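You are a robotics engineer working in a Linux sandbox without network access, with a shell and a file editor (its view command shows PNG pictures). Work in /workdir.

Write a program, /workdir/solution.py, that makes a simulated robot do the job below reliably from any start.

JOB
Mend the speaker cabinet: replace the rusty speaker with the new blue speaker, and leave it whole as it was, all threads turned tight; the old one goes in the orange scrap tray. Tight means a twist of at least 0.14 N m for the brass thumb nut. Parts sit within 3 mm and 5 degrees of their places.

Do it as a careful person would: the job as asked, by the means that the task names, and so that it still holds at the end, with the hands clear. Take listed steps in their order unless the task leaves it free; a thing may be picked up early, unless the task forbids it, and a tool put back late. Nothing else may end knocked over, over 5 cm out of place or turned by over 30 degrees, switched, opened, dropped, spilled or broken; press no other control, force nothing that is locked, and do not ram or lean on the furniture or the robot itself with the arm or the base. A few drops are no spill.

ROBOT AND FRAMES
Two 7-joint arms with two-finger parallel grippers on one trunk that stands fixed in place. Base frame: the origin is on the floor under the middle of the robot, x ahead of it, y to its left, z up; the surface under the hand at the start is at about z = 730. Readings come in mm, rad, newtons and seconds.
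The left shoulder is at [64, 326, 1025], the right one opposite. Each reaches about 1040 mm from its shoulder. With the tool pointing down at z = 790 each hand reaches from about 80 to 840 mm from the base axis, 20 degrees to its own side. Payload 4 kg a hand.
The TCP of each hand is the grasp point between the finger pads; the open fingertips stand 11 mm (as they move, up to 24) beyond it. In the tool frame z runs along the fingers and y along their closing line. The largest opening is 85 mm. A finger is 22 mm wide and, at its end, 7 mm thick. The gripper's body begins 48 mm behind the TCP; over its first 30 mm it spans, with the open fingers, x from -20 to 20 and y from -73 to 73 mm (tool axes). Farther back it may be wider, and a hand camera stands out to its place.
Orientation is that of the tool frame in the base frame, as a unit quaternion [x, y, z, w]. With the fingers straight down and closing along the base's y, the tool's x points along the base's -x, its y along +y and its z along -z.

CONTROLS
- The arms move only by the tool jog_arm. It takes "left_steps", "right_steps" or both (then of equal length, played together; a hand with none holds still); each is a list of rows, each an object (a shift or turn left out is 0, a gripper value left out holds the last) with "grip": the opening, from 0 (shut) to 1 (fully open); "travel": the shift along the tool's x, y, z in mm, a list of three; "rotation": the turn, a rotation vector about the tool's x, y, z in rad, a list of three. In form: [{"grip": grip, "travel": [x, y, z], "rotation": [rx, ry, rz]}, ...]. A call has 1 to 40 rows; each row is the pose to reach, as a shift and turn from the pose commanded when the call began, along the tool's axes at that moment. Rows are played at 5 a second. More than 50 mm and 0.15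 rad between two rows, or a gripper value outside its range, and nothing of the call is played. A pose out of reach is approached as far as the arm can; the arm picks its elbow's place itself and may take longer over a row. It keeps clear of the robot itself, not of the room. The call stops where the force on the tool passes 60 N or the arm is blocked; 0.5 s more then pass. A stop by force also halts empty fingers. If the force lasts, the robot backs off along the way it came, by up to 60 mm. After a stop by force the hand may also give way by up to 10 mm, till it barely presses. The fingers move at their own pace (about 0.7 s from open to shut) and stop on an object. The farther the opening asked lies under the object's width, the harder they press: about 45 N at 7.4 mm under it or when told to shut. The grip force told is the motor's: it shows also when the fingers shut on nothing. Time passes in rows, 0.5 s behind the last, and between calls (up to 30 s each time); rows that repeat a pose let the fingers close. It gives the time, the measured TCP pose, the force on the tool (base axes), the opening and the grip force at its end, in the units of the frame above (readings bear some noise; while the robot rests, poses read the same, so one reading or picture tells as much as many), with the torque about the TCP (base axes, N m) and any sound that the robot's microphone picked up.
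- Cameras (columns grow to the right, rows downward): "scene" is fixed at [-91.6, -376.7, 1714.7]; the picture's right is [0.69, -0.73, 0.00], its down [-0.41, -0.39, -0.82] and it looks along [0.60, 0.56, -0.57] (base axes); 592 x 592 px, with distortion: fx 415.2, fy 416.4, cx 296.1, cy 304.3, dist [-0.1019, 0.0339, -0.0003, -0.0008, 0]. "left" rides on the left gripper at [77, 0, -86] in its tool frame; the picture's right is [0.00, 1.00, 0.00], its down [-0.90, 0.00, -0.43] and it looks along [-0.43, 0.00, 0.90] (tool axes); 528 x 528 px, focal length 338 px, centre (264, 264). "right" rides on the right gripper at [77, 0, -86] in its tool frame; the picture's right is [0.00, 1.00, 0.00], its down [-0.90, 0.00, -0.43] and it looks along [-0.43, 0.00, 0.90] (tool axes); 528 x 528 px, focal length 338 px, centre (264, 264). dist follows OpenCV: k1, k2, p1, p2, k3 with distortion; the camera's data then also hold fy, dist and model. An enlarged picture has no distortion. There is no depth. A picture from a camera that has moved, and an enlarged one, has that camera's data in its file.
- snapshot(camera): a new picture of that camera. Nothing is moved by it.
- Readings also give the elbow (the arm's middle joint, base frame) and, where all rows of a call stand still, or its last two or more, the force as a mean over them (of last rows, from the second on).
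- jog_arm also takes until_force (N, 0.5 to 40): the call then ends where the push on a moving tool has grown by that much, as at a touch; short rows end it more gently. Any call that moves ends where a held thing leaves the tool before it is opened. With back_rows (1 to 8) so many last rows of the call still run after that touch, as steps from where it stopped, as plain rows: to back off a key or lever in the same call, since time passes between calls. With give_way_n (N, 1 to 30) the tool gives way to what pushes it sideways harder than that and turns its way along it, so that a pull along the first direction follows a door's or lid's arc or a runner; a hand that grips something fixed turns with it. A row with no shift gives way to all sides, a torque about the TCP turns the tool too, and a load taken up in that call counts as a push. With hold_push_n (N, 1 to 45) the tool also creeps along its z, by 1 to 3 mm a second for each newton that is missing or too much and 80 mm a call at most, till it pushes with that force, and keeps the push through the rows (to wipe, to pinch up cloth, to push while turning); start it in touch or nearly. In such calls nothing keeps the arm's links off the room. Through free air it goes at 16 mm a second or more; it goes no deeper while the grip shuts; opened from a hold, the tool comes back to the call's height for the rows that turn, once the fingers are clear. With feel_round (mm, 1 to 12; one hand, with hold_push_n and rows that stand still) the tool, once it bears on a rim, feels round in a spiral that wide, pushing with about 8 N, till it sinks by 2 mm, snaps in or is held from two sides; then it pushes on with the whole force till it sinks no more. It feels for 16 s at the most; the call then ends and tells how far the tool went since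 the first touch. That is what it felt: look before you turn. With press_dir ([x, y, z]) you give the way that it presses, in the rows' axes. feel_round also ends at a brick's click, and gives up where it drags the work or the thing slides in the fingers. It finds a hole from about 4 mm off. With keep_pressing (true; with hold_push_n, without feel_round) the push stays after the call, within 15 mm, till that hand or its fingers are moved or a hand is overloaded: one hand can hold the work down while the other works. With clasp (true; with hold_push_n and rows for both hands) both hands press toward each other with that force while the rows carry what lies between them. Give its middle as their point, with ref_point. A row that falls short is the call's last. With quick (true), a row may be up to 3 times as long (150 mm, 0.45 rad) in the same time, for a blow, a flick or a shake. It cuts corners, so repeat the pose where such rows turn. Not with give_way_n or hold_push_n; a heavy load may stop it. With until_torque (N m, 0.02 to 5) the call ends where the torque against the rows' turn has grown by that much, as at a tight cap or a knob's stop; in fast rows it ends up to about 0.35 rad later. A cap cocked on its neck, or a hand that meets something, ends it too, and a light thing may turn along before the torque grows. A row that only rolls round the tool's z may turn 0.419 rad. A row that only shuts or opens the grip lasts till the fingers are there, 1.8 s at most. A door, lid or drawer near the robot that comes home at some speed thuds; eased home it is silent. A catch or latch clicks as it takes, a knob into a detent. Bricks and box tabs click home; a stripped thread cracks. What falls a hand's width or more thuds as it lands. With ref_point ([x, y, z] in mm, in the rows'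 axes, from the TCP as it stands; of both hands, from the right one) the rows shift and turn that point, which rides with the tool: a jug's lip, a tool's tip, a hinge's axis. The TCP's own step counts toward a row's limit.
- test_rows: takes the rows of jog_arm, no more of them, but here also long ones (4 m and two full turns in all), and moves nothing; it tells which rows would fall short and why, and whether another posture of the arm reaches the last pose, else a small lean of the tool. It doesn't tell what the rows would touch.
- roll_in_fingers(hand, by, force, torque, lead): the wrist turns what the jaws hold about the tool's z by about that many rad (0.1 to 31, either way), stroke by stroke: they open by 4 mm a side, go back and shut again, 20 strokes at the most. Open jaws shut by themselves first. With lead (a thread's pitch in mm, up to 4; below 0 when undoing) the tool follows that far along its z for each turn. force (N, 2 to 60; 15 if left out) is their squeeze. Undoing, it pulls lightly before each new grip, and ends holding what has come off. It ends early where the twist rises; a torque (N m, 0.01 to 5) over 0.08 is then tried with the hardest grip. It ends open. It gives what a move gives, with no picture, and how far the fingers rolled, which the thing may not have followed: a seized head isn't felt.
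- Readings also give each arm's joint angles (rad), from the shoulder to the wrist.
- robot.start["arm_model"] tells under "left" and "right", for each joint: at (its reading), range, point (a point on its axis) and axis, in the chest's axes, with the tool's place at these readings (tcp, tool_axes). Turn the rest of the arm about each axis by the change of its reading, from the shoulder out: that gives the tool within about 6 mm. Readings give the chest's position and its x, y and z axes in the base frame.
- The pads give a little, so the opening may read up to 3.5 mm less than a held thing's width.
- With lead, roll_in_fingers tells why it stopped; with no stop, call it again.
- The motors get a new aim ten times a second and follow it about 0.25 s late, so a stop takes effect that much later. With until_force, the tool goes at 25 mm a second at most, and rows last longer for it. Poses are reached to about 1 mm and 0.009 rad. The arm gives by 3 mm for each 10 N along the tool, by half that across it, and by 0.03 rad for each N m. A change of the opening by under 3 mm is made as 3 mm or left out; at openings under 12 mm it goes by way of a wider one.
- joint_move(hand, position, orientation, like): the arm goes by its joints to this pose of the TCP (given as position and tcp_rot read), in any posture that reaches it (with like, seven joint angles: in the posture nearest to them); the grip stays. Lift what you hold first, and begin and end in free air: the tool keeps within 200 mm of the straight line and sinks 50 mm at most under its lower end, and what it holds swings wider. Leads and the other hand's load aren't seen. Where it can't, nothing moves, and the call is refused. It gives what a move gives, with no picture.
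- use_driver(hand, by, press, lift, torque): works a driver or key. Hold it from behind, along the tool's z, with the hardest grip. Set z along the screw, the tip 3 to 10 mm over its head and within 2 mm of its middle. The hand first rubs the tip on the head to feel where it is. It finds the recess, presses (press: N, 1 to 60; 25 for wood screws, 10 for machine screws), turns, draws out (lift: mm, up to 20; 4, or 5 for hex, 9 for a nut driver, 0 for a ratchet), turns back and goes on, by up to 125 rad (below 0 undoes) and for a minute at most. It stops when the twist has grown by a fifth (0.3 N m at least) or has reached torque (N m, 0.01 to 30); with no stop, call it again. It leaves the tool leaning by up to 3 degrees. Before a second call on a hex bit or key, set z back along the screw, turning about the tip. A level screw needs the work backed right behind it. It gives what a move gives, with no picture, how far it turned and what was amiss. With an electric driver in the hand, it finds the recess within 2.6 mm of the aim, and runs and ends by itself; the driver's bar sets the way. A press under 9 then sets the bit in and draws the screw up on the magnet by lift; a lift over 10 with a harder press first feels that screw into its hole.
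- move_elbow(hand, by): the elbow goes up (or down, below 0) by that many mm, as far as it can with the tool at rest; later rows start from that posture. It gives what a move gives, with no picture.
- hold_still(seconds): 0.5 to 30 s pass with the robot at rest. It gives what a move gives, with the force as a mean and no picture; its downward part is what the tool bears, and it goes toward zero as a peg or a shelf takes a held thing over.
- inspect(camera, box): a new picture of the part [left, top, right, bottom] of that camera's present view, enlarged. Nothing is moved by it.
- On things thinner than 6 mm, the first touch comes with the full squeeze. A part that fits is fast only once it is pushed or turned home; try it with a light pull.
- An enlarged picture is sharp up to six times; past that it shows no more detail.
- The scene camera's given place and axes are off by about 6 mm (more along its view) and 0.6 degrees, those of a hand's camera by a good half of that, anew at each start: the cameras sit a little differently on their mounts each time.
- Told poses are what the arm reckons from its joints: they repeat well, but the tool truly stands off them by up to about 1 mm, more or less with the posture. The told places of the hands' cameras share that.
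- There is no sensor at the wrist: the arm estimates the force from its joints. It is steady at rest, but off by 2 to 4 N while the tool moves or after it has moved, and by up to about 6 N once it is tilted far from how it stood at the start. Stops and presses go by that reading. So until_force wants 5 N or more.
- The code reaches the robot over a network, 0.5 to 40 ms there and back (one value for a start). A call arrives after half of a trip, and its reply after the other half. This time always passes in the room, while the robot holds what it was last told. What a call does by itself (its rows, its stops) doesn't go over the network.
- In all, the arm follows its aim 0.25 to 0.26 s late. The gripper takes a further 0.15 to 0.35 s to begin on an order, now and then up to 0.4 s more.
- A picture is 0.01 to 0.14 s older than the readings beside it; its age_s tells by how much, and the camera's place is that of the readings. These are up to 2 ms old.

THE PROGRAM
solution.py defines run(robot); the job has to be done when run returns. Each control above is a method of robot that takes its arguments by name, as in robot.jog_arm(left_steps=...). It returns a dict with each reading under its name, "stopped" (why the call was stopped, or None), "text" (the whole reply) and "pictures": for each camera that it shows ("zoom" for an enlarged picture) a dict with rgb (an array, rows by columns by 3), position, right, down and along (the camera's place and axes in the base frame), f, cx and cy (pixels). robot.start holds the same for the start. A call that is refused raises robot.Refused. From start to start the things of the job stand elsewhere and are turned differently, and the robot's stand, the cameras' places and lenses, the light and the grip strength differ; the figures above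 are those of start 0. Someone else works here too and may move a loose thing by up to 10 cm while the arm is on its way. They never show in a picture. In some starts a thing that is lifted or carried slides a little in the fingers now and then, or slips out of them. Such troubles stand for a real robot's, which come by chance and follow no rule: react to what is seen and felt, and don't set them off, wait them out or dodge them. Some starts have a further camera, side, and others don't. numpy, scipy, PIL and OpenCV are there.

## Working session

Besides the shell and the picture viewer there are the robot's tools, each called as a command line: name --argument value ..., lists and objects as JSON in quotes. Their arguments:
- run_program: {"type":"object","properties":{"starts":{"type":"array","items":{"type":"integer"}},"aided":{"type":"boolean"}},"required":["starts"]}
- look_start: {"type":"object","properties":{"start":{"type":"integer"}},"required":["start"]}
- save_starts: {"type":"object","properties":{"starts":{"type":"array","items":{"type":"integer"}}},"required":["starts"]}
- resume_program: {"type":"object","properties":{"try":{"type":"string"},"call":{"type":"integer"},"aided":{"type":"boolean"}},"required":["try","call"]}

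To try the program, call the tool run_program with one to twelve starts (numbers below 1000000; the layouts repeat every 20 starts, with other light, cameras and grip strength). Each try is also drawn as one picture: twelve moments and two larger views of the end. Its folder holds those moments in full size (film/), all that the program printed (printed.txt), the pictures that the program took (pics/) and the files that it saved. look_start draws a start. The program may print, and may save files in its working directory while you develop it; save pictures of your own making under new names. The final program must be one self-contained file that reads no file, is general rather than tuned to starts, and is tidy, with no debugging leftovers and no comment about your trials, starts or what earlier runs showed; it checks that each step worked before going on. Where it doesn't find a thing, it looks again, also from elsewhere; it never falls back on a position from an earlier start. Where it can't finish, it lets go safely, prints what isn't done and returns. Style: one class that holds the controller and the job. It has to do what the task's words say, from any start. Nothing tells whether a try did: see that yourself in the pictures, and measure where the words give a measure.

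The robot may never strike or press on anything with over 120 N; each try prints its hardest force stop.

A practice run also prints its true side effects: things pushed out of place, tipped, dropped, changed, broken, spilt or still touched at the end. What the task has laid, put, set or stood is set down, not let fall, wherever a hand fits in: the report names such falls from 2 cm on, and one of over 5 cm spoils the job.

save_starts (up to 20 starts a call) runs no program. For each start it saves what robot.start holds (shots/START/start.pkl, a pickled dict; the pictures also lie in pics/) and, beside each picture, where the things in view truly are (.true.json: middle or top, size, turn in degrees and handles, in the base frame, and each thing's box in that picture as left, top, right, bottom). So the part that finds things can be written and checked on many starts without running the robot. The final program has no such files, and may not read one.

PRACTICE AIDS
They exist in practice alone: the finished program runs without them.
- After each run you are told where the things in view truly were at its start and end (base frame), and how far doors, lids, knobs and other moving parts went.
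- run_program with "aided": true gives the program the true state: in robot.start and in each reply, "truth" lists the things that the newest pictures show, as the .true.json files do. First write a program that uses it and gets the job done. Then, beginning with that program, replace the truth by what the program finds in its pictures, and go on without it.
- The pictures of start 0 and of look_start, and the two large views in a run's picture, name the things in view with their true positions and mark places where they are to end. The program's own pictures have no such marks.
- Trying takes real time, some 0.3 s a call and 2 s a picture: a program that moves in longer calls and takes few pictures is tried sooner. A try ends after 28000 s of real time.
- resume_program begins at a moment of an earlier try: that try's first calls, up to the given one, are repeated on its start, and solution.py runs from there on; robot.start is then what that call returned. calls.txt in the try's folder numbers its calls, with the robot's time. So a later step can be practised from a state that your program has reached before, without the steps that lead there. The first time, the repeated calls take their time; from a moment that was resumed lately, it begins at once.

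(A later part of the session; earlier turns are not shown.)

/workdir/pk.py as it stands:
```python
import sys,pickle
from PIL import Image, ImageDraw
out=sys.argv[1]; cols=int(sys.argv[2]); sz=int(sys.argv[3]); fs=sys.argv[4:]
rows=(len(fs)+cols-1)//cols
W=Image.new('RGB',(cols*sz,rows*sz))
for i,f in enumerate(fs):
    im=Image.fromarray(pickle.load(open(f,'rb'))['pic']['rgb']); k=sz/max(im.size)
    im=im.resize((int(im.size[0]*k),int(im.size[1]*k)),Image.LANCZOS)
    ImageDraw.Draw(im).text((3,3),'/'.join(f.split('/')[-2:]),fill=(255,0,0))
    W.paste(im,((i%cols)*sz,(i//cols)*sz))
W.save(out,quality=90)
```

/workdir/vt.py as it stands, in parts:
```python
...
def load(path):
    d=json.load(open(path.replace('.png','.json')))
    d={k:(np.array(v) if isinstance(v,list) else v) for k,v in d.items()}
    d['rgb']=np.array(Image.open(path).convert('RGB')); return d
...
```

```bash
cd /workdir && for s in 17 34; do echo == $s; grep -n "true brass\|^turns\|^nut\|stopped in\|lost" runs/010_start$s/printed.txt | cut -c1-200; done
```

```text
== 17
22:  47.5 move  [680.9 139.6 839.8] 90/0 err [-0.1 -0.4  0. ] [-0.2  0.1  0. ] F [2.0, 0.8, 1.0] Tz 0.09 g 38.2 0.1 q4,7 0.92 -1.744 ["stopped in row 6 (left hand): the force on the tool changed by as
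33:  59.1 move  [714.2 424.3 781.9] 90/0 err [-0.8 -0.7  0. ] [-0.2  0.   0. ] F [0.8, 1.8, 0.2] Tz 0.07 g 17.9 43.9 q4,7 0.901 -1.302 ["stopped in row 6 (left hand): the force on the tool changed by 
37:    true brass thumb nut [632.0, 189.0, 774.0] -90.0 0
38:    true brass thumb nut [730.0, 189.0, 774.0] -90.0 0
39:    true brass thumb nut [632.0, 91.0, 774.0] -90.0 0
40:    true brass thumb nut [730.0, 91.0, 774.0] -90.0 0
41:nut [632. 189. 774.] 0 -168.84753841285956 141.15246158714044
44:    true brass thumb nut [632.0, 189.0, 774.0] -90.0 0
73:turns 6.027777777777778
76:    true brass thumb nut [632.0, 188.0, 815.0] -63.0 0
80:    true brass thumb nut [588.0, 510.0, 765.0] 156.0 0
81: 164.8 move  [589.  509.5 776.2] 0/0 err [-1.  -0.5  0. ] [-0.2  0.1  0.1] F [0.2, -0.6, 0.5] Tz 0.12 g 18.3 33.2 q4,7 1.431 0.703 ["stopped in row 6 (left hand): the force on the tool changed by a
84:nut [730. 189. 774.] 0 -166.88434814197453 143.11565185802547
88:    true brass thumb nut [729.0, 189.0, 774.0] -90.0 0
117:turns 6.027777777777778
120:    true brass thumb nut [729.0, 189.0, 814.0] -61.0 0
124:    true brass thumb nut [589.0, 449.0, 764.0] 156.0 0
125: 274.0 move  [589.2 449.2 776. ] 0/0 err [-0.8 -0.8  0. ] [-0.1  0.   0.2] F [-0.6, 2.1, 0.8] Tz 0.25 g 18.3 34.0 q4,7 1.496 0.457 ["stopped in row 6 (left hand): the force on the tool changed by 
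128:nut [632.  91. 774.] 0 -177.67674124603582 132.32325875396418
132:    true brass thumb nut [631.0, 91.0, 774.0] -90.0 0
161:turns 6.027777777777778
164:    true brass thumb nut [631.0, 90.0, 815.0] -72.0 0
168:    true brass thumb nut [588.0, 390.0, 763.0] 156.0 0
169: 379.1 move  [589.7 389.3 776.8] 0/0 err [-0.3 -0.7  0. ] [-0.2  0.2  0.3] F [-2.0, -0.9, 1.8] Tz 0.12 g 18.3 33.9 q4,7 1.539 0.588 ["stopped in row 5 (left hand): the force on the tool changed by
172:nut [730.  91. 774.] 0 -174.6321518966233 135.3678481033767
176:    true brass thumb nut [729.0, 91.0, 774.0] -90.0 0
205:turns 6.027777777777778
208:    true brass thumb nut [728.0, 91.0, 813.0] -69.0 0
212:    true brass thumb nut [589.0, 330.0, 763.0] 156.0 0
213: 490.6 move  [589.4 329.  776.2] 0/0 err [-0.6 -1.   0. ] [-0.1  0.  -0.1] F [0.6, 3.0, -0.5] Tz 0.03 g 18.3 33.8 q4,7 1.546 0.209 ["stopped in row 6 (left hand): the force on the tool changed by 
234: 517.0 move  [ 566.3 -168.8  802. ] -45/15 err [ 0.1 -0.6  0. ] [-0.1 -0.1  0.3] F [1.0, 1.0, -3.7] Tz 0.03 g 53.8 43.7 q4,7 1.079 0.122 ["stopped in row 12 (left hand): the force on the tool chan
258: 542.7 move  [675.6 142.1 813.4] -30/25 err [ 0.2 -0.1  0. ] [-0.2 -0.2  0.1] F [2.5, 2.1, -3.5] Tz 0.0 g 53.0 43.4 q4,7 1.59 0.606 ["stopped in row 14 (left hand): the force on the tool changed b
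274:nut [631. 189. 779.] 0 -168.87085404828485 141.12914595171515
277:    true brass thumb nut [588.0, 509.0, 754.0] 156.0 0
283:    true brass thumb nut [631.0, 189.0, 817.0] -62.0 1
287: 573.1 move  [631.5 189.  799.5] 141/0 err [0.5 0.  0. ] [ 0.2  0.2 -0.1] F [-0.9, 0.3, 2.5] Tz 0.27 g 17.9 43.7 q4,7 1.292 -2.203 ["stopped in row 9 (left hand): the force on the tool changed by 
288:    true brass thumb nut [631.0, 189.0, 779.0] -62.0 0
321: 666.8 roll  [630.2 188.2 796.3] -150/0 err [0. 0. 0.] [-0.1 -0.1  0. ] F [0.0, 0.2, 1.6] Tz -0.2 g 18.3 32.9 q4,7 1.264 1.911 ['stopped in row 14 (left hand): the torque grew by the amount asked;
322:turns 5.975924641568036
324:    true brass thumb nut [631.0, 189.0, 774.0] -85.0 0
328: 675.0 move  [631.3 189.2 796. ] 23/0 err [0. 0. 0.] [ 0.2 -0.3 -0. ] F [0.4, 0.7, -0.5] Tz 0.0 g 18.3 44.4 q4,7 1.306 -0.113 ['stopped in row 5 (left hand): the torque grew by the amount asked; t
330:    true brass thumb nut [631.0, 189.0, 774.0] -87.0 0
332:    true brass thumb nut [631.0, 189.0, 774.0] -92.0 0
334:nut [729. 189. 779.] 0 -166.90160623816757 143.09839376183243
337:    true brass thumb nut [588.0, 449.0, 754.0] 156.0 0
345:    true brass thumb nut [727.0, 189.0, 817.0] -61.0 0
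349: 708.0 move  [729.1 189.6 807.9] 143/0 err [0.1 0.6 0. ] [0.1 0.2 0.3] F [0.0, 0.7, 1.2] Tz 0.07 g 17.9 43.7 q4,7 0.733 -2.34 ["stopped in row 6 (left hand): the force on the tool changed by as mu
350:    true brass thumb nut [727.0, 191.0, 787.0] -60.0 0
383: 812.1 roll  [729.2 189.  796.4] -167/0 err [0. 0. 0.] [-0.2  0.1 -0. ] F [1.7, 1.6, 1.4] Tz 0.2 g 18.3 43.7 q4,7 0.7 2.368 ['stopped in row 14 (left hand): the torque grew by the amount asked; th
384:turns 6.027145010404674
386:    true brass thumb nut [729.0, 189.0, 774.0] -97.0 0
401:    true brass thumb nut [729.0, 189.0, 774.0] -123.0 0
403:    true brass thumb nut [729.0, 189.0, 774.0] -123.0 0
405:nut [631.  91. 779.] 0 -177.7124267084093 132.2875732915907
408:    true brass thumb nut [558.0, 481.0, 751.0] -165.0 90
416:    true brass thumb nut [630.0, 93.0, 814.0] -55.0 88
420: 867.3 move  [630.8  90.9 808.8] 132/0 err [-0.2 -0.1  0. ] [-0.1  0.3  0.1] F [-1.4, 2.3, -0.4] Tz 0.09 g 24.6 44.2 q4,7 1.14 -2.147 ["stopped in row 5 (left hand): the force on the tool changed 
421:    true brass thumb nut [629.0, 93.0, 784.0] -54.0 88
474:turns 8.61111111111111
476:    true brass thumb nut [597.0, 72.0, 767.0] 18.0 90
482:    true brass thumb nut [597.0, 72.0, 767.0] 18.0 90
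484:    true brass thumb nut [597.0, 72.0, 767.0] 18.0 90
486:nut [729.  91. 779.] 0 -174.65924928098124 135.34075071901876
489:    true brass thumb nut [589.0, 329.0, 754.0] 156.0 0
497:    true brass thumb nut [729.0, 91.0, 816.0] -68.0 0
501:1051.5 move  [729.9  91.  808.3] 135/0 err [0.9 0.  0. ] [ 0.7  0.1 -0.4] F [-0.5, 0.9, 1.1] Tz 0.03 g 17.9 43.7 q4,7 0.442 -2.63 ["stopped in row 6 (left hand): the force on the tool changed by a
502:    true brass thumb nut [730.0, 91.0, 787.0] -69.0 1
535:1153.3 roll  [729.3  91.  795.3] -173/0 err [0. 0. 0.] [ 0.2 -0.1 -0. ] F [-2.0, 3.0, 2.2] Tz -0.03 g 17.9 31.9 q4,7 0.45 2.454 ['stopped in row 14 (left hand): the torque grew by the amount asked
536:turns 6.021910137378149
538:    true brass thumb nut [729.0, 91.0, 774.0] -104.0 0
553:    true brass thumb nut [729.0, 91.0, 774.0] -119.0 0
555:    true brass thumb nut [729.0, 91.0, 774.0] -119.0 0
569:1202.1 move  [680.4 139.6 845. ] 90/0 err [ 0.4 -0.4  0. ] [-0.1  0.1 -0.2] F [0.0, 1.9, 1.5] Tz 0.07 g 17.9 43.7 q4,7 0.935 -1.457 ["stopped in row 13 (left hand): the force on the tool changed b
== 34
20:  49.2 move  [681.1  39.5 840.5] 90/0 err [ 0.1 -0.5  0. ] [-0.1 -0.2  0. ] F [-0.9, 1.0, 0.3] Tz -0.15 g 38.8 0.6 q4,7 0.667 -1.962 ["stopped in row 5 (left hand): the force on the tool changed by
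30:  61.3 move  [716.3 324.3 781.6] 90/0 err [ 1.3 -0.7  0. ] [-0.2 -0.2  0. ] F [-1.7, 0.5, 0.8] Tz -0.11 g 18.1 51.8 q4,7 0.935 -1.51 ["stopped in row 6 (left hand): the force on the tool changed by
34:    true brass thumb nut [632.0, 89.0, 774.0] -90.0 0
35:    true brass thumb nut [730.0, 89.0, 774.0] -90.0 0
36:    true brass thumb nut [632.0, -9.0, 774.0] -90.0 0
37:    true brass thumb nut [730.0, -9.0, 774.0] -90.0 0
38:nut [632.  89. 774.] 0 -177.84708707377484 132.15291292622516
41:    true brass thumb nut [632.0, 89.0, 774.0] -90.0 0
70:turns 6.027777777777778
73:    true brass thumb nut [632.0, 88.0, 814.0] -71.0 0
77:    true brass thumb nut [592.0, 409.0, 762.0] 157.0 1
78: 172.3 move  [590.2 409.3 777.3] 0/0 err [ 0.2 -0.7  0. ] [-0.3 -0.1  0.2] F [-1.1, -0.9, 1.3] Tz -0.07 g 18.1 51.6 q4,7 1.529 0.597 ["stopped in row 5 (left hand): the force on the tool changed by
81:nut [730.  89. 774.] 0 -174.78373396375926 135.21626603624074
85:    true brass thumb nut [730.0, 88.0, 774.0] -90.0 0
114:turns 6.027777777777778
117:    true brass thumb nut [729.0, 87.0, 813.0] -68.0 0
121:    true brass thumb nut [591.0, 349.0, 763.0] 157.0 1
122: 288.6 move  [590.7 350.1 776.9] 0/0 err [0.7 0.1 0. ] [-0.2 -0.1  0.2] F [-0.6, -0.2, -0.2] Tz 0.02 g 18.1 51.9 q4,7 1.546 0.346 ["stopped in row 6 (left hand): the force on the tool changed by a
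125:nut [632.  -9. 774.] 0 -185.65341358574125 124.34658641425875
129:    true brass thumb nut [632.0, -10.0, 774.0] -90.0 0
158:turns 6.027777777777778
161:    true brass thumb nut [632.0, -12.0, 814.0] -79.0 0
165:    true brass thumb nut [592.0, 289.0, 763.0] 157.0 1
166: 405.5 move  [590.8 289.2 777.2] 0/0 err [ 0.8 -0.8  0. ] [-0.3 -0.3 -0.2] F [-1.0, 0.9, 0.3] Tz 0.15 g 18.1 51.3 q4,7 1.55 0.387 ["stopped in row 5 (left hand): the force on the tool changed by a
169:nut [730.  -9. 774.] 15 -84.83804865618836 31.161951343811644
172:    true brass thumb nut [730.0, -10.0, 774.0] -90.0 0
263:turns 6.766666666666667
266:    true brass thumb nut [727.0, -10.0, 812.0] 124.0 1
270:    true brass thumb nut [588.0, 228.0, 763.0] 93.0 1
271: 637.2 move  [585.8 229.6 780.3] 0/15 err [-0.6 -0.4  0. ] [-0.2 -0.2  0.1] F [-0.3, 0.5, -1.0] Tz -0.05 g 19.6 51.9 q4,7 1.827 0.175 ["stopped in row 5 (left hand): the force on the tool changed 
292: 666.2 move  [ 563.3 -267.4  802.9] -50/25 err [-2.  -0.6  0. ] [-0.4 -0.2 -0. ] F [0.2, -1.3, -1.4] Tz -0.14 g 53.6 51.0 q4,7 0.983 0.175 ["stopped in row 12 (left hand): the force on the tool ch
317: 694.1 move  [675.5  43.6 814.5] -39/35 err [-0.1 -0.1  0. ] [ 0.  -0.1  0.3] F [-1.1, 1.3, -3.8] Tz -0.23 g 53.6 50.8 q4,7 1.627 0.75 ["stopped in row 14 (left hand): the force on the tool change
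333:nut [631.  88. 779.] 0 -177.9680984665888 132.0319015334112
336:    true brass thumb nut [591.0, 409.0, 754.0] 157.0 0
343:    true brass thumb nut [630.0, 89.0, 815.0] -70.0 0
345: 723.2 move  [631.6  88.1 809.2] 132/0 err [0.6 0.1 0. ] [0.4 0.1 0.3] F [-1.4, 0.2, 0.5] Tz 0.0 g 18.1 51.6 q4,7 1.126 -2.255 ["stopped in row 5 (left hand): the force on the tool changed by as m
346:    true brass thumb nut [630.0, 89.0, 787.0] -70.0 1
349: 728.7 roll  [630.1  87.9 800.1] 28/0 err [0. 0. 0.] [ 0.2 -0.2 -0. ] F [-2.1, -0.5, 0.1] Tz 0.2 g 18.1 32.0 q4,7 1.126 -0.824 ['stopped in row 6 (left hand): the torque grew by the amount asked; 
384: 826.6 roll  [631.6  87.9 794.9] -88/0 err [0. 0. 0.] [0. 0. 0.] F [2.2, -0.8, -0.3] Tz -0.21 g 18.3 31.7 q4,7 1.11 0.935 ['stopped in row 11 (left hand): the torque grew by the amount asked; the 
385:turns 6.065961742696641
387:    true brass thumb nut [631.0, 88.0, 774.0] -109.0 0
391: 835.4 move  [630.5  88.3 795.6] 4/0 err [0. 0. 0.] [ 0.1 -0.2 -0. ] F [-1.0, -0.3, -0.2] Tz -0.24 g 18.1 52.2 q4,7 1.152 0.028 ['stopped in row 9 (left hand): the torque grew by the amount asked;
393:    true brass thumb nut [631.0, 88.0, 774.0] -108.0 0
395:    true brass thumb nut [631.0, 88.0, 774.0] -113.0 0
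397:nut [729.  88. 779.] 0 -174.8867764921916 135.1132235078084
400:    true brass thumb nut [591.0, 349.0, 754.0] 157.0 0
406:    true brass thumb nut [728.0, 87.0, 815.0] -68.0 1
410: 868.9 move  [729.8  88.1 801.7] 135/0 err [0.8 0.1 0. ] [0.1 0.1 0.1] F [-0.5, -0.2, -0.3] Tz -0.05 g 18.1 52.1 q4,7 0.475 -2.461 ["stopped in row 7 (left hand): the force on the tool changed by 
411:    true brass thumb nut [729.0, 88.0, 779.0] -67.0 0
414: 879.7 roll  [729.6  88.1 800.9] -151/0 err [0. 0. 0.] [ 0.1 -0.2  0. ] F [-1.0, -0.7, 0.2] Tz 0.07 g 18.1 32.3 q4,7 0.443 2.129 ['stopped in row 14 (left hand): the torque grew by the amount aske
419: 892.0 roll  [729.7  88.2 799.4] -11/0 err [0. 0. 0.] [ 0.2 -0.3 -0. ] F [0.1, -0.7, -1.6] Tz 0.06 g 19.2 40.0 q4,7 0.461 -0.168 ['stopped in row 7 (left hand): the torque grew by the amount asked
449: 985.7 roll  [729.3  88.3 797.2] 65/0 err [0. 0. 0.] [ 0.1  0.1 -0. ] F [-0.5, -0.4, -0.8] Tz 0.09 g 18.1 30.5 q4,7 0.452 -1.464 ['stopped in row 4 (left hand): the torque grew by the amount asked
450:turns 5.699920606457923
452:    true brass thumb nut [729.0, 87.0, 774.0] 43.0 0
467:    true brass thumb nut [729.0, 87.0, 774.0] -14.0 0
469:    true brass thumb nut [729.0, 87.0, 774.0] -70.0 0
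471:nut [631. -10. 779.] 0 -185.7715391541916 124.22846084580841
474:    true brass thumb nut [607.0, 310.0, 755.0] 139.0 84
482:    true brass thumb nut [631.0, 88.0, 774.0] -112.0 0
483:lost
484:nut [729. -10. 779.] 15 -84.94064387480991 31.059356125190092
487:    true brass thumb nut [589.0, 228.0, 754.0] 93.0 0
493:    true brass thumb nut [730.0, -10.0, 818.0] 124.0 1
497:1044.5 move  [725.1 -12.7 801.8] 31/15 err [-0.8 -0.8  0. ] [ 0.3 -0.1  0.1] F [-2.4, -0.6, -0.5] Tz 0.11 g 19.6 51.6 q4,7 0.487 -1.129 ["stopped in row 8 (left hand): the force on the tool change
498:    true brass thumb nut [729.0, -10.0, 779.0] 124.0 0
516:1080.9 swing [724.3 -10.2 802. ] 4/15 err [0. 0. 0.] [0.2 0.1 0. ] F [-0.6, -0.3, -1.7] Tz 0.02 g 18.1 31.1 q4,7 0.764 -0.658 ['stopped in row 5 (left hand): the torque grew by the amount asked; t
536:1125.1 swing [729.   -5.4 800.4] -85/15 err [0. 0. 0.] [ 0.1  0.1 -0. ] F [-2.0, 0.3, -1.4] Tz 0.15 g 18.3 30.4 q4,7 0.469 1.045 ['stopped in row 15 (left hand): the torque grew by the amount aske
556:1170.3 swing [726.7  -7.2 800.9] -37/15 err [0. 0. 0.] [ 0.1 -0.3 -0. ] F [-1.1, -1.9, -0.9] Tz 0.31 g 18.3 30.9 q4,7 0.845 0.134 ['stopped in row 10 (left hand): the torque grew by the amount ask
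561:1178.6 swing [724.3  -8.1 799.3] -17/15 err [0. 0. 0.] [ 0.1 -0.2 -0. ] F [-1.4, -0.3, -0.1] Tz -0.04 g 19.6 51.5 q4,7 0.857 -0.25 ['stopped in row 7 (left hand): the torque grew by the amount ask
571:1197.4 swing [725.2  -9.1 798.7] -7/15 err [0. 0. 0.] [-0.1 -0.1  0. ] F [-1.9, 0.3, -1.1] Tz 0.1 g 18.3 30.6 q4,7 0.822 -0.41 ['stopped in row 6 (left hand): the torque grew by the amount asked; 
581:1216.7 swing [725.7 -10.4 797.2] 13/15 err [0. 0. 0.] [0.  0.1 0. ] F [-2.2, 0.9, -1.5] Tz 0.09 g 19.6 52.0 q4,7 0.698 -0.771 ['stopped in row 4 (left hand): the torque grew by the amount asked; t
611:1281.2 swing [726.8  -6.3 796.1] -54/15 err [0. 0. 0.] [ 0.1 -0.   0. ] F [0.1, -1.0, -0.8] Tz -0.1 g 18.1 30.3 q4,7 0.778 0.499 ['stopped in row 13 (left hand): the torque grew by the amount aske
612:turns 6.26929637571107
614:    true brass thumb nut [729.0, -10.0, 774.0] 103.0 0
629:    true brass thumb nut [729.0, -11.0, 774.0] 89.0 0
643:1321.3 move  [680.   39.3 845.4] 90/0 err [0.  0.3 0. ] [ 0.4 -0.2 -0.2] F [-1.3, 0.0, 0.4] Tz -0.08 g 18.1 52.1 q4,7 0.667 -1.866 ["stopped in row 12 (left hand): the force on the tool changed by
```

```bash
cd /workdir && sed -n 402,416p runs/010_start17/printed.txt | cut -c1-230; sed -n 469,482p runs/010_start34/printed.txt | cut -c1-230; ls runs/010_start17/*park_hover* runs/010_start34/*park_hover*; python3 - <<'E'
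import pickle,glob
for s in (17,34):
    for f in sorted(glob.glob(f'runs/010_start{s}/v*.pkl')):
        d=pickle.load(open(f,'rb'))
        n=[(t['centre'],t['yaw'],t['tilt']) for t in d['truth'] if t['name'].startswith('brass') and t['centre'][1]>250]
        if n and int(f.split('/v')[1][:3])>40: print(f,n)
E
```

```text
 844.3 rif   [728.9 189.7 796.1] -56/0 err [0. 0. 0.] [ 0.1 -0.1  0. ] F [-1.0, 2.7, -0.4] Tz 0.05 g 29.2 0.1 q4,7 0.745 0.962 ['fingers rolled: 0.506', 'strokes: 2', 'stopped: the twist at the wrist rose to the torque asked for']
    true brass thumb nut [729.0, 189.0, 774.0] -123.0 0
 845.4 move  [728.4 189.7 870.1] -56/0 err [-0.6  0.7  0.1] [ 0.  -0.2  0. ] F [-1.0, 4.2, 1.1] Tz 0.22 g 29.2 0.1 q4,7 0.646 0.93 
nut [631.  91. 779.] 0 -177.7124267084093 132.2875732915907
 848.0 move  [589.2 389.8 869.7] 0/0 err [-0.8 -0.2 -0.3] [ 0.  -0.3  0.2] F [0.7, 2.2, 0.5] Tz 0.12 g 35.9 0.0 q4,7 1.478 0.538 
 849.7 move  [588.7 390.5 811. ] 0/0 err [-1.3  0.5 -1. ] [-0.1 -0.1  0.2] F [1.3, 1.2, 1.2] Tz 0.11 g 35.9 0.0 q4,7 1.527 0.576 
    true brass thumb nut [558.0, 481.0, 751.0] -165.0 90
 854.4 move  [556.3 481.  775.5] 0/0 err [-1.7  0.  -0.5] [-0.1 -0.1  0.2] F [-0.4, 0.1, -0.4] Tz 0.09 g 35.9 0.0 q4,7 1.6 0.796 
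 855.7 grip  [556.3 481.  775.6] 0/0 err [-1.7  0.  -0.4] [-0.1 -0.1  0.2] F [-0.6, -0.3, -0.1] Tz 0.08 g 24.6 43.9 q4,7 1.6 0.796 
 856.7 move  [556.1 480.7 862.3] 0/0 err [-1.9 -0.3  0.3] [-0.1 -0.1  0.2] F [0.5, 0.5, -1.8] Tz 0.01 g 24.6 44.1 q4,7 1.534 0.731 
 860.8 move  [631.   90.9 861.2] 132/0 err [ 0.  -0.1 -0.8] [-0.1  0.   0.2] F [1.1, 2.5, -0.4] Tz 0.14 g 24.6 43.5 q4,7 1.089 -2.182 
 861.7 move  [630.5  91.  837.3] 132/0 err [-0.5  0.  -0.7] [ 0.  -0.3  0.1] F [-0.5, 1.7, -0.4] Tz 0.25 g 24.6 43.3 q4,7 1.127 -2.164 
 862.4 move  [630.3  91.1 838.2] 132/0 err [-0.7  0.1  0.2] [-0.2  0.2  0.1] F [0.7, 1.2, 1.1] Tz 0.12 g 24.6 43.4 q4,7 1.119 -2.166 
 863.2 move  [631.5  91.4 838.6] 132/0 err [0.5 0.4 0.6] [ 0.1 -0.3  0.1] F [-0.5, 1.4, -1.2] Tz 0.07 g 24.6 43.8 q4,7 1.122 -2.166 
    true brass thumb nut [630.0, 93.0, 814.0] -55.0 88
    true brass thumb nut [729.0, 87.0, 774.0] -70.0 0
1010.6 move  [728.1  87.3 869.6] -92/0 err [-0.9 -0.7 -0.4] [-0.1 -0.2  0. ] F [-0.6, -0.2, -1.7] Tz 0.11 g 28.0 0.0 q4,7 0.302 1.194 
nut [631. -10. 779.] 0 -185.7715391541916 124.22846084580841
1013.5 move  [589.  290.1 869.7] 0/0 err [-1.   0.1 -0.3] [-0.3 -0.5  0. ] F [-0.8, 0.1, 0.7] Tz -0.05 g 36.0 0.1 q4,7 1.466 -0.14 
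1014.5 move  [590.3 289.3 811.1] 0/0 err [ 0.3 -0.7 -0.9] [-0.1 -0.2 -0.1] F [-0.9, 0.8, -0.4] Tz -0.09 g 36.0 0.0 q4,7 1.511 -0.162 
    true brass thumb nut [607.0, 310.0, 755.0] 139.0 84
1016.8 move  [606.9 309.7 774.9] 0/0 err [-0.1 -0.3 -1.1] [-0.1 -0.2 -0.1] F [-1.2, -0.2, -0.9] Tz -0.01 g 36.0 0.1 q4,7 1.468 -0.126 
1018.2 grip  [606.7 309.8 774.7] 0/0 err [-0.3 -0.2 -1.3] [-0.1 -0.2 -0.1] F [-1.5, 0.2, -0.5] Tz 0.01 g 0.0 41.6 q4,7 1.468 -0.126 
1019.2 move  [606.4 309.9 860.8] 0/0 err [-0.6 -0.1 -1.2] [-0.2 -0.2 -0.1] F [-0.9, 0.3, -1.7] Tz -0.03 g 0.0 42.3 q4,7 1.403 -0.11 
1023.0 move  [630.4 -10.5 861.3] 124/0 err [-0.6 -0.5 -0.7] [-0.3 -0.1 -0. ] F [-1.1, 0.3, -1.2] Tz -0.18 g 0.0 42.0 q4,7 0.808 -2.539 
1023.9 move  [629.9 -10.5 837.4] 124/0 err [-1.1 -0.5 -0.6] [-0.3  0.  -0.2] F [-0.5, -0.4, -2.2] Tz -0.15 g 0.0 41.8 q4,7 0.841 -2.531 
1024.8 move  [631.9  -9.6 838.3] 124/0 err [0.9 0.4 0.3] [ 0.3 -0.3 -0.2] F [-1.1, -0.4, -1.6] Tz -0.05 g 0.0 42.4 q4,7 0.827 -2.536 
1025.6 move  [630.5  -9.9 837.7] 124/0 err [-0.5  0.1 -0.3] [-0.3  0.   0.5] F [-0.7, 0.7, -1.0] Tz -0.06 g 0.0 41.5 q4,7 0.84 -2.539 
    true brass thumb nut [631.0, 88.0, 774.0] -112.0 0
runs/010_start17/v044_park_hover.pkl
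runs/010_start17/v051_park_hover.pkl
runs/010_start17/v058_park_hover.pkl
runs/010_start17/v065_park_hover.pkl
runs/010_start34/v044_park_hover.pkl
runs/010_start34/v051_park_hover.pkl
runs/010_start34/v058_park_hover.pkl
runs/010_start34/v061_park_hover.pkl
runs/010_start17/v041_new_in.pkl [([588.0, 509.0, 754.0], 156.0, 0), ([589.0, 389.0, 754.0], 156.0, 0)]
runs/010_start17/v042_new_in.pkl [([588.0, 509.0, 754.0], 156.0, 0), ([589.0, 389.0, 754.0], 156.0, 0)]
runs/010_start17/v043_parked.pkl [([588.0, 509.0, 754.0], 156.0, 0), ([588.0, 449.0, 754.0], 156.0, 0), ([589.0, 389.0, 754.0], 156.0, 0), ([589.0, 329.0, 754.0], 156.0, 0)]
runs/010_start17/v044_park_hover.pkl [([588.0, 509.0, 754.0], 156.0, 0), ([588.0, 449.0, 754.0], 156.0, 0), ([589.0, 389.0, 754.0], 156.0, 0), ([589.0, 329.0, 754.0], 156.0, 0)]
runs/010_start17/v045_nut_grip.pkl [([588.0, 509.0, 754.0], 157.0, 0), ([588.0, 449.0, 754.0], 156.0, 0), ([589.0, 389.0, 754.0], 156.0, 0), ([589.0, 329.0, 754.0], 156.0, 0)]
runs/010_start17/v046_stud_hover.pkl [([588.0, 449.0, 754.0], 156.0, 0), ([589.0, 389.0, 754.0], 156.0, 0), ([589.0, 329.0, 754.0], 156.0, 0)]
runs/010_start17/v047_nut_on.pkl [([588.0, 449.0, 754.0], 156.0, 0), ([589.0, 389.0, 754.0], 156.0, 0), ([589.0, 329.0, 754.0], 156.0, 0)]
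runs/010_start17/v048_seated.pkl [([589.0, 389.0, 754.0], 156.0, 0)]
runs/010_start17/v049_seated.pkl [([589.0, 389.0, 754.0], 156.0, 0)]
runs/010_start17/v050_seated.pkl [([589.0, 389.0, 754.0], 156.0, 0)]
runs/010_start17/v051_park_hover.pkl [([588.0, 449.0, 754.0], 156.0, 0), ([589.0, 389.0, 754.0], 156.0, 0)]
runs/010_start17/v052_nut_grip.pkl [([588.0, 449.0, 754.0], 157.0, 0), ([589.0, 389.0, 754.0], 156.0, 0)]
runs/010_start17/v053_stud_hover.pkl [([589.0, 389.0, 754.0], 156.0, 0)]
runs/010_start17/v054_nut_on.pkl [([589.0, 389.0, 754.0], 156.0, 0)]
runs/010_start17/v055_seated.pkl [([589.0, 389.0, 754.0], 156.0, 0)]
runs/010_start17/v056_seated.pkl [([589.0, 389.0, 754.0], 156.0, 0)]
runs/010_start17/v057_seated.pkl [([589.0, 389.0, 754.0], 156.0, 0)]
runs/010_start17/v058_park_hover.pkl [([558.0, 481.0, 751.0], -165.0, 90)]
runs/010_start17/v059_nut_grip.pkl [([559.0, 481.0, 751.0], 173.0, 88)]
runs/010_start17/v065_park_hover.pkl [([589.0, 329.0, 754.0], 156.0, 0)]
runs/010_start17/v066_nut_grip.pkl [([589.0, 329.0, 754.0], 156.0, 0)]
runs/010_start34/v041_new_in.pkl [([591.0, 409.0, 754.0], 157.0, 0), ([592.0, 288.0, 754.0], 157.0, 0)]
runs/010_start34/v042_new_in.pkl [([591.0, 409.0, 754.0], 157.0, 0), ([592.0, 288.0, 754.0], 157.0, 0)]
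runs/010_start34/v043_parked.pkl [([591.0, 409.0, 754.0], 157.0, 0), ([591.0, 349.0, 754.0], 157.0, 0), ([592.0, 288.0, 754.0], 157.0, 0)]
runs/010_start34/v044_park_hover.pkl [([591.0, 409.0, 754.0], 157.0, 0), ([591.0, 349.0, 754.0], 157.0, 0), ([592.0, 288.0, 754.0], 157.0, 0)]
runs/010_start34/v045_nut_grip.pkl [([591.0, 408.0, 754.0], 157.0, 0), ([591.0, 349.0, 754.0], 157.0, 0), ([592.0, 288.0, 754.0], 157.0, 0)]
runs/010_start34/v046_stud_hover.pkl [([591.0, 349.0, 754.0], 157.0, 0), ([592.0, 288.0, 754.0], 157.0, 0)]
runs/010_start34/v047_nut_on.pkl [([591.0, 349.0, 754.0], 157.0, 0), ([592.0, 288.0, 754.0], 157.0, 0)]
runs/010_start34/v048_seated.pkl [([592.0, 288.0, 754.0], 157.0, 0)]
runs/010_start34/v049_seated.pkl [([592.0, 288.0, 754.0], 157.0, 0)]
runs/010_start34/v050_seated.pkl [([592.0, 288.0, 754.0], 157.0, 0)]
runs/010_start34/v051_park_hover.pkl [([591.0, 349.0, 754.0], 157.0, 0), ([592.0, 288.0, 754.0], 157.0, 0)]
runs/010_start34/v052_nut_grip.pkl [([591.0, 348.0, 754.0], 157.0, 0), ([592.0, 288.0, 754.0], 157.0, 0)]
runs/010_start34/v053_stud_hover.pkl [([592.0, 288.0, 754.0], 157.0, 0)]
runs/010_start34/v054_nut_on.pkl [([592.0, 288.0, 754.0], 157.0, 0)]
runs/010_start34/v055_seated.pkl [([592.0, 288.0, 754.0], 157.0, 0)]
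runs/010_start34/v056_seated.pkl [([592.0, 288.0, 754.0], 157.0, 0)]
runs/010_start34/v057_seated.pkl [([592.0, 288.0, 754.0], 157.0, 0)]
runs/010_start34/v058_park_hover.pkl [([607.0, 310.0, 755.0], 139.0, 84)]
runs/010_start34/v059_nut_grip.pkl [([627.0, 342.0, 751.0], 129.0, 90)]
runs/010_start34/v060_stud_hover.pkl [([627.0, 342.0, 751.0], 129.0, 90)]
runs/010_start34/v061_park_hover.pkl [([627.0, 342.0, 751.0], 129.0, 90)]
runs/010_start34/v062_nut_grip.pkl [([627.0, 342.0, 751.0], 129.0, 90)]
runs/010_start34/v063_stud_hover.pkl [([627.0, 342.0, 751.0], 129.0, 90)]
runs/010_start34/v064_nut_on.pkl [([627.0, 342.0, 751.0], 129.0, 90)]
runs/010_start34/v065_seated.pkl [([627.0, 342.0, 751.0], 129.0, 90)]
runs/010_start34/v066_seated.pkl [([627.0, 342.0, 751.0], 129.0, 90)]
runs/010_start34/v067_inside_new.pkl [([627.0, 342.0, 751.0], 129.0, 90)]
runs/010_start34/v068_panel_park.pkl [([627.0, 342.0, 751.0], 129.0, 90)]
runs/010_start34/v069_panel_park.pkl [([627.0, 342.0, 751.0], 129.0, 90)]
runs/010_start34/v070_panel_held.pkl [([627.0, 342.0, 751.0], 129.0, 90)]
runs/010_start34/v071_panel_down.pkl [([627.0, 342.0, 751.0], 129.0, 90)]
runs/010_start34/v072_end.pkl [([627.0, 342.0, 751.0], 129.0, 90)]
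```

```bash
cd /workdir && python3 pk.py /tmp/a.jpg 4 480 runs/010_start{2,3,5,6,7,8,9,10,11,17,19,34}/v001_survey.pkl && python3 - <<'E'
import pickle,glob
for s in range(20):
    d=pickle.load(open(f'shots/{s}/start.pkl','rb'))
    p=d['pictures']['left']
    print(s,[k for k in p if k not in('rgb','position','right','down','along')],p['f'],p['cx'],p['cy'],p['rgb'].shape,p.get('dist'))
E
```

```text
0 ['f', 'cx', 'cy', 'age_s'] 337.7 264.0 264.0 (528, 528, 3) None
1 ['f', 'cx', 'cy', 'age_s'] 337.7 264.0 264.0 (528, 528, 3) None
2 ['f', 'cx', 'cy', 'age_s'] 337.7 264.0 264.0 (528, 528, 3) None
3 ['f', 'cx', 'cy', 'age_s'] 337.7 264.0 264.0 (528, 528, 3) None
4 ['f', 'cx', 'cy', 'age_s'] 337.7 264.0 264.0 (528, 528, 3) None
5 ['f', 'cx', 'cy', 'age_s'] 337.7 264.0 264.0 (528, 528, 3) None
6 ['f', 'cx', 'cy', 'age_s'] 337.7 264.0 264.0 (528, 528, 3) None
7 ['f', 'cx', 'cy', 'age_s'] 337.7 264.0 264.0 (528, 528, 3) None
8 ['f', 'cx', 'cy', 'age_s'] 337.7 264.0 264.0 (528, 528, 3) None
9 ['f', 'cx', 'cy', 'age_s'] 337.7 264.0 264.0 (528, 528, 3) None
10 ['f', 'cx', 'cy', 'age_s'] 337.7 264.0 264.0 (528, 528, 3) None
11 ['f', 'cx', 'cy', 'age_s'] 337.7 264.0 264.0 (528, 528, 3) None
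12 ['f', 'cx', 'cy', 'age_s'] 337.7 264.0 264.0 (528, 528, 3) None
13 ['f', 'cx', 'cy', 'age_s'] 337.7 264.0 264.0 (528, 528, 3) None
14 ['f', 'cx', 'cy', 'age_s'] 337.7 264.0 264.0 (528, 528, 3) None
15 ['f', 'cx', 'cy', 'age_s'] 337.7 264.0 264.0 (528, 528, 3) None
16 ['f', 'cx', 'cy', 'age_s'] 337.7 264.0 264.0 (528, 528, 3) None
17 ['f', 'cx', 'cy', 'age_s'] 337.7 264.0 264.0 (528, 528, 3) None
18 ['f', 'cx', 'cy', 'age_s'] 337.7 264.0 264.0 (528, 528, 3) None
19 ['f', 'cx', 'cy', 'age_s'] 337.7 264.0 264.0 (528, 528, 3) None
```

View /tmp/a.jpg

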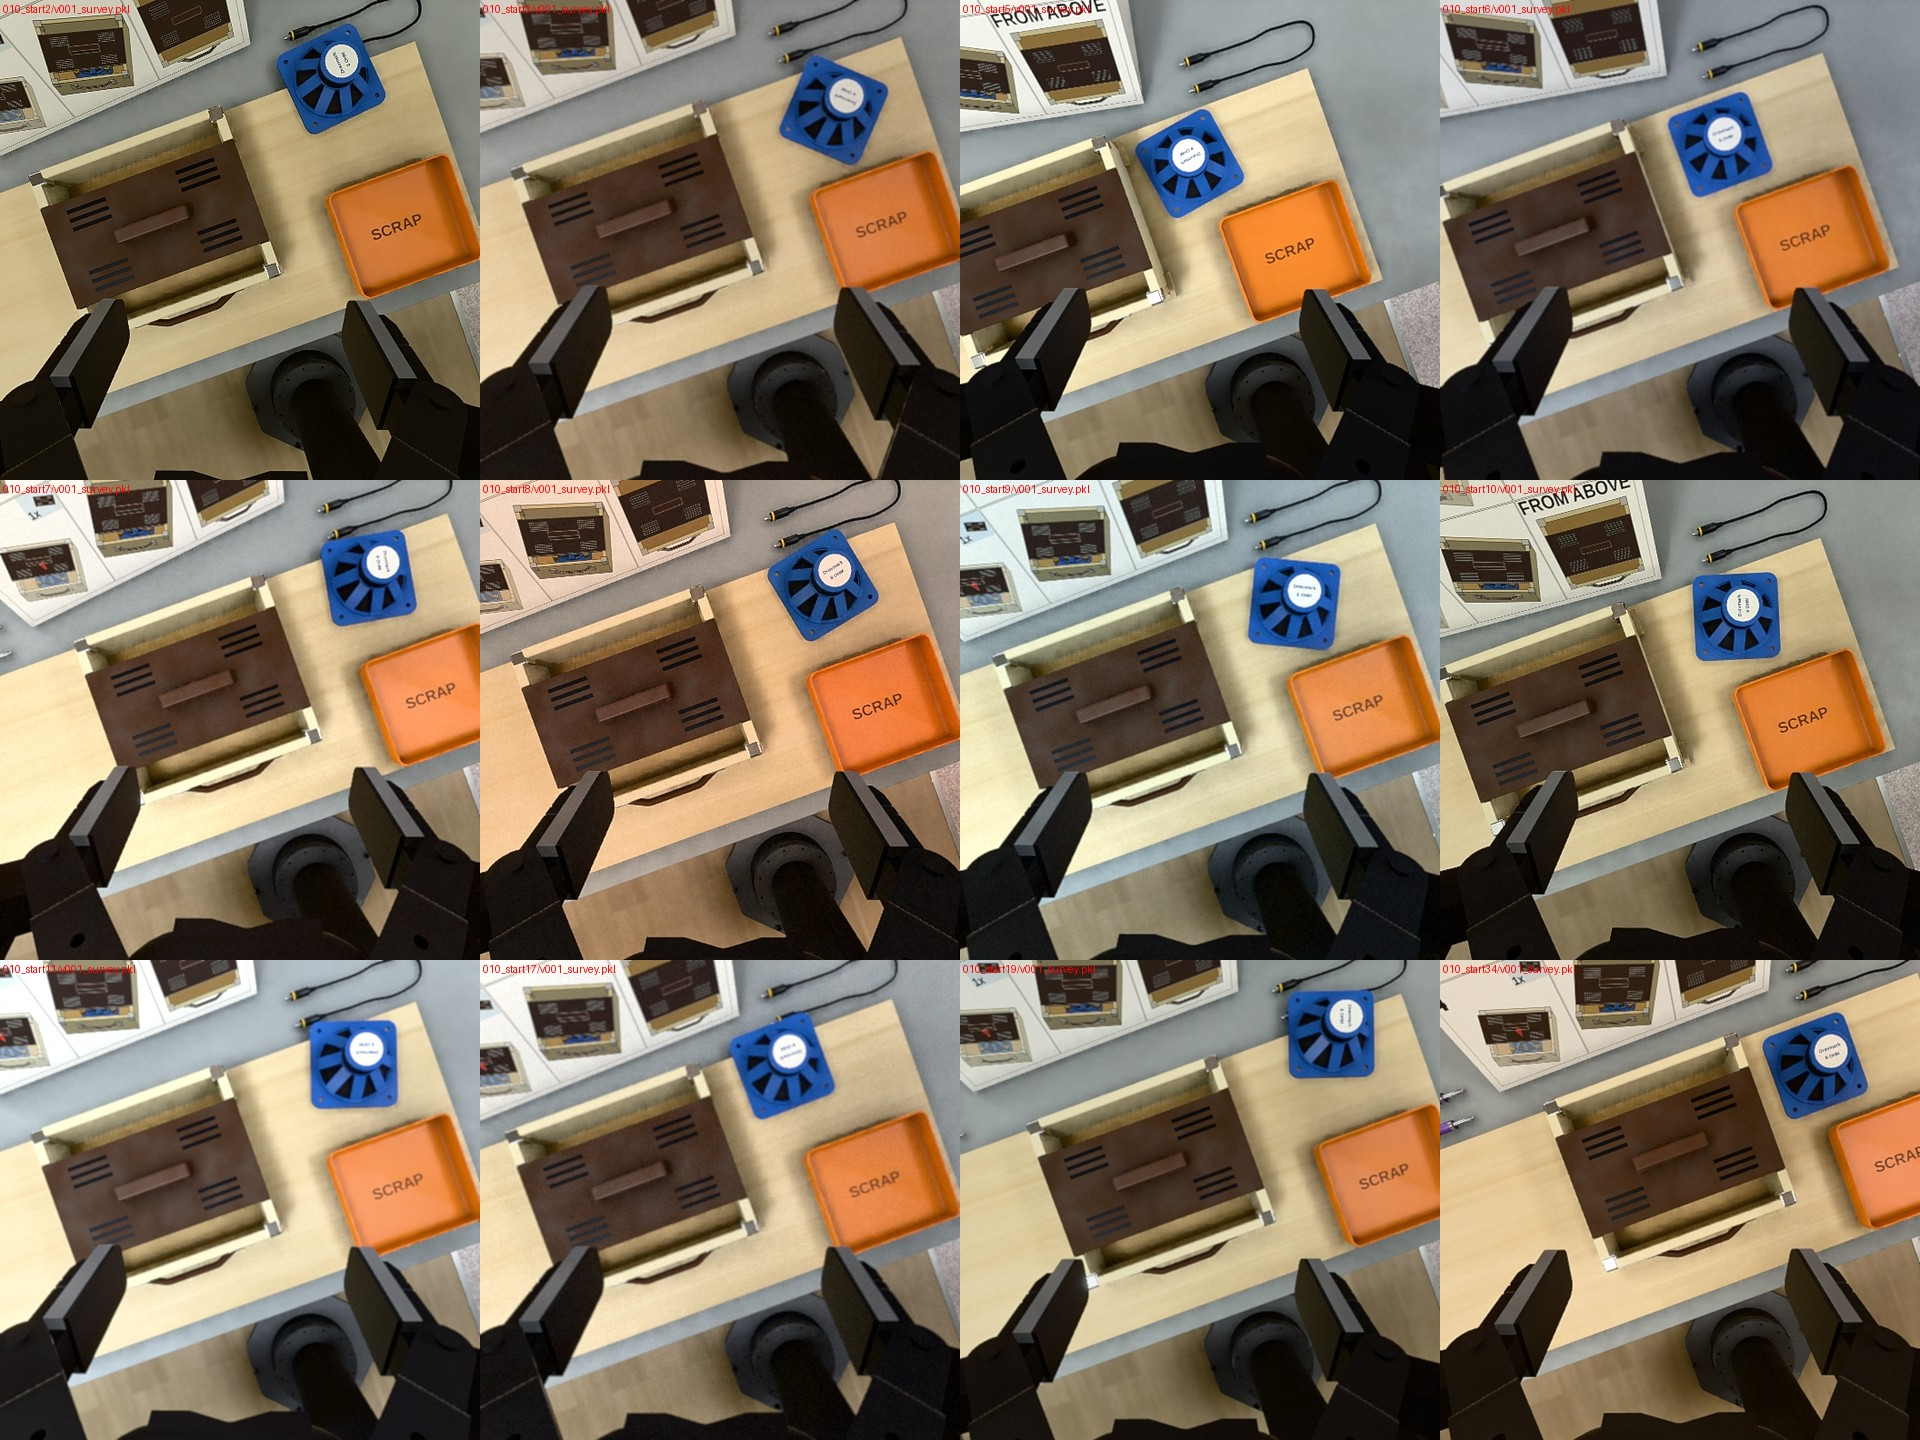

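```bash
cd /workdir && python3 pk.py /tmp/a.jpg 5 390 runs/010_start{2,3,5,7,9}/v012_inside.pkl runs/010_start{2,3,5,7,9}/v013_nut_hover.pkl runs/010_start{2,3,5,7,9}/v043_parked.pkl runs/010_start17/v05{8,9}*.pkl runs/010_start34/v058*.pkl runs/010_start3/v04{5,6}*.pkl
```

```text
(no output)
```

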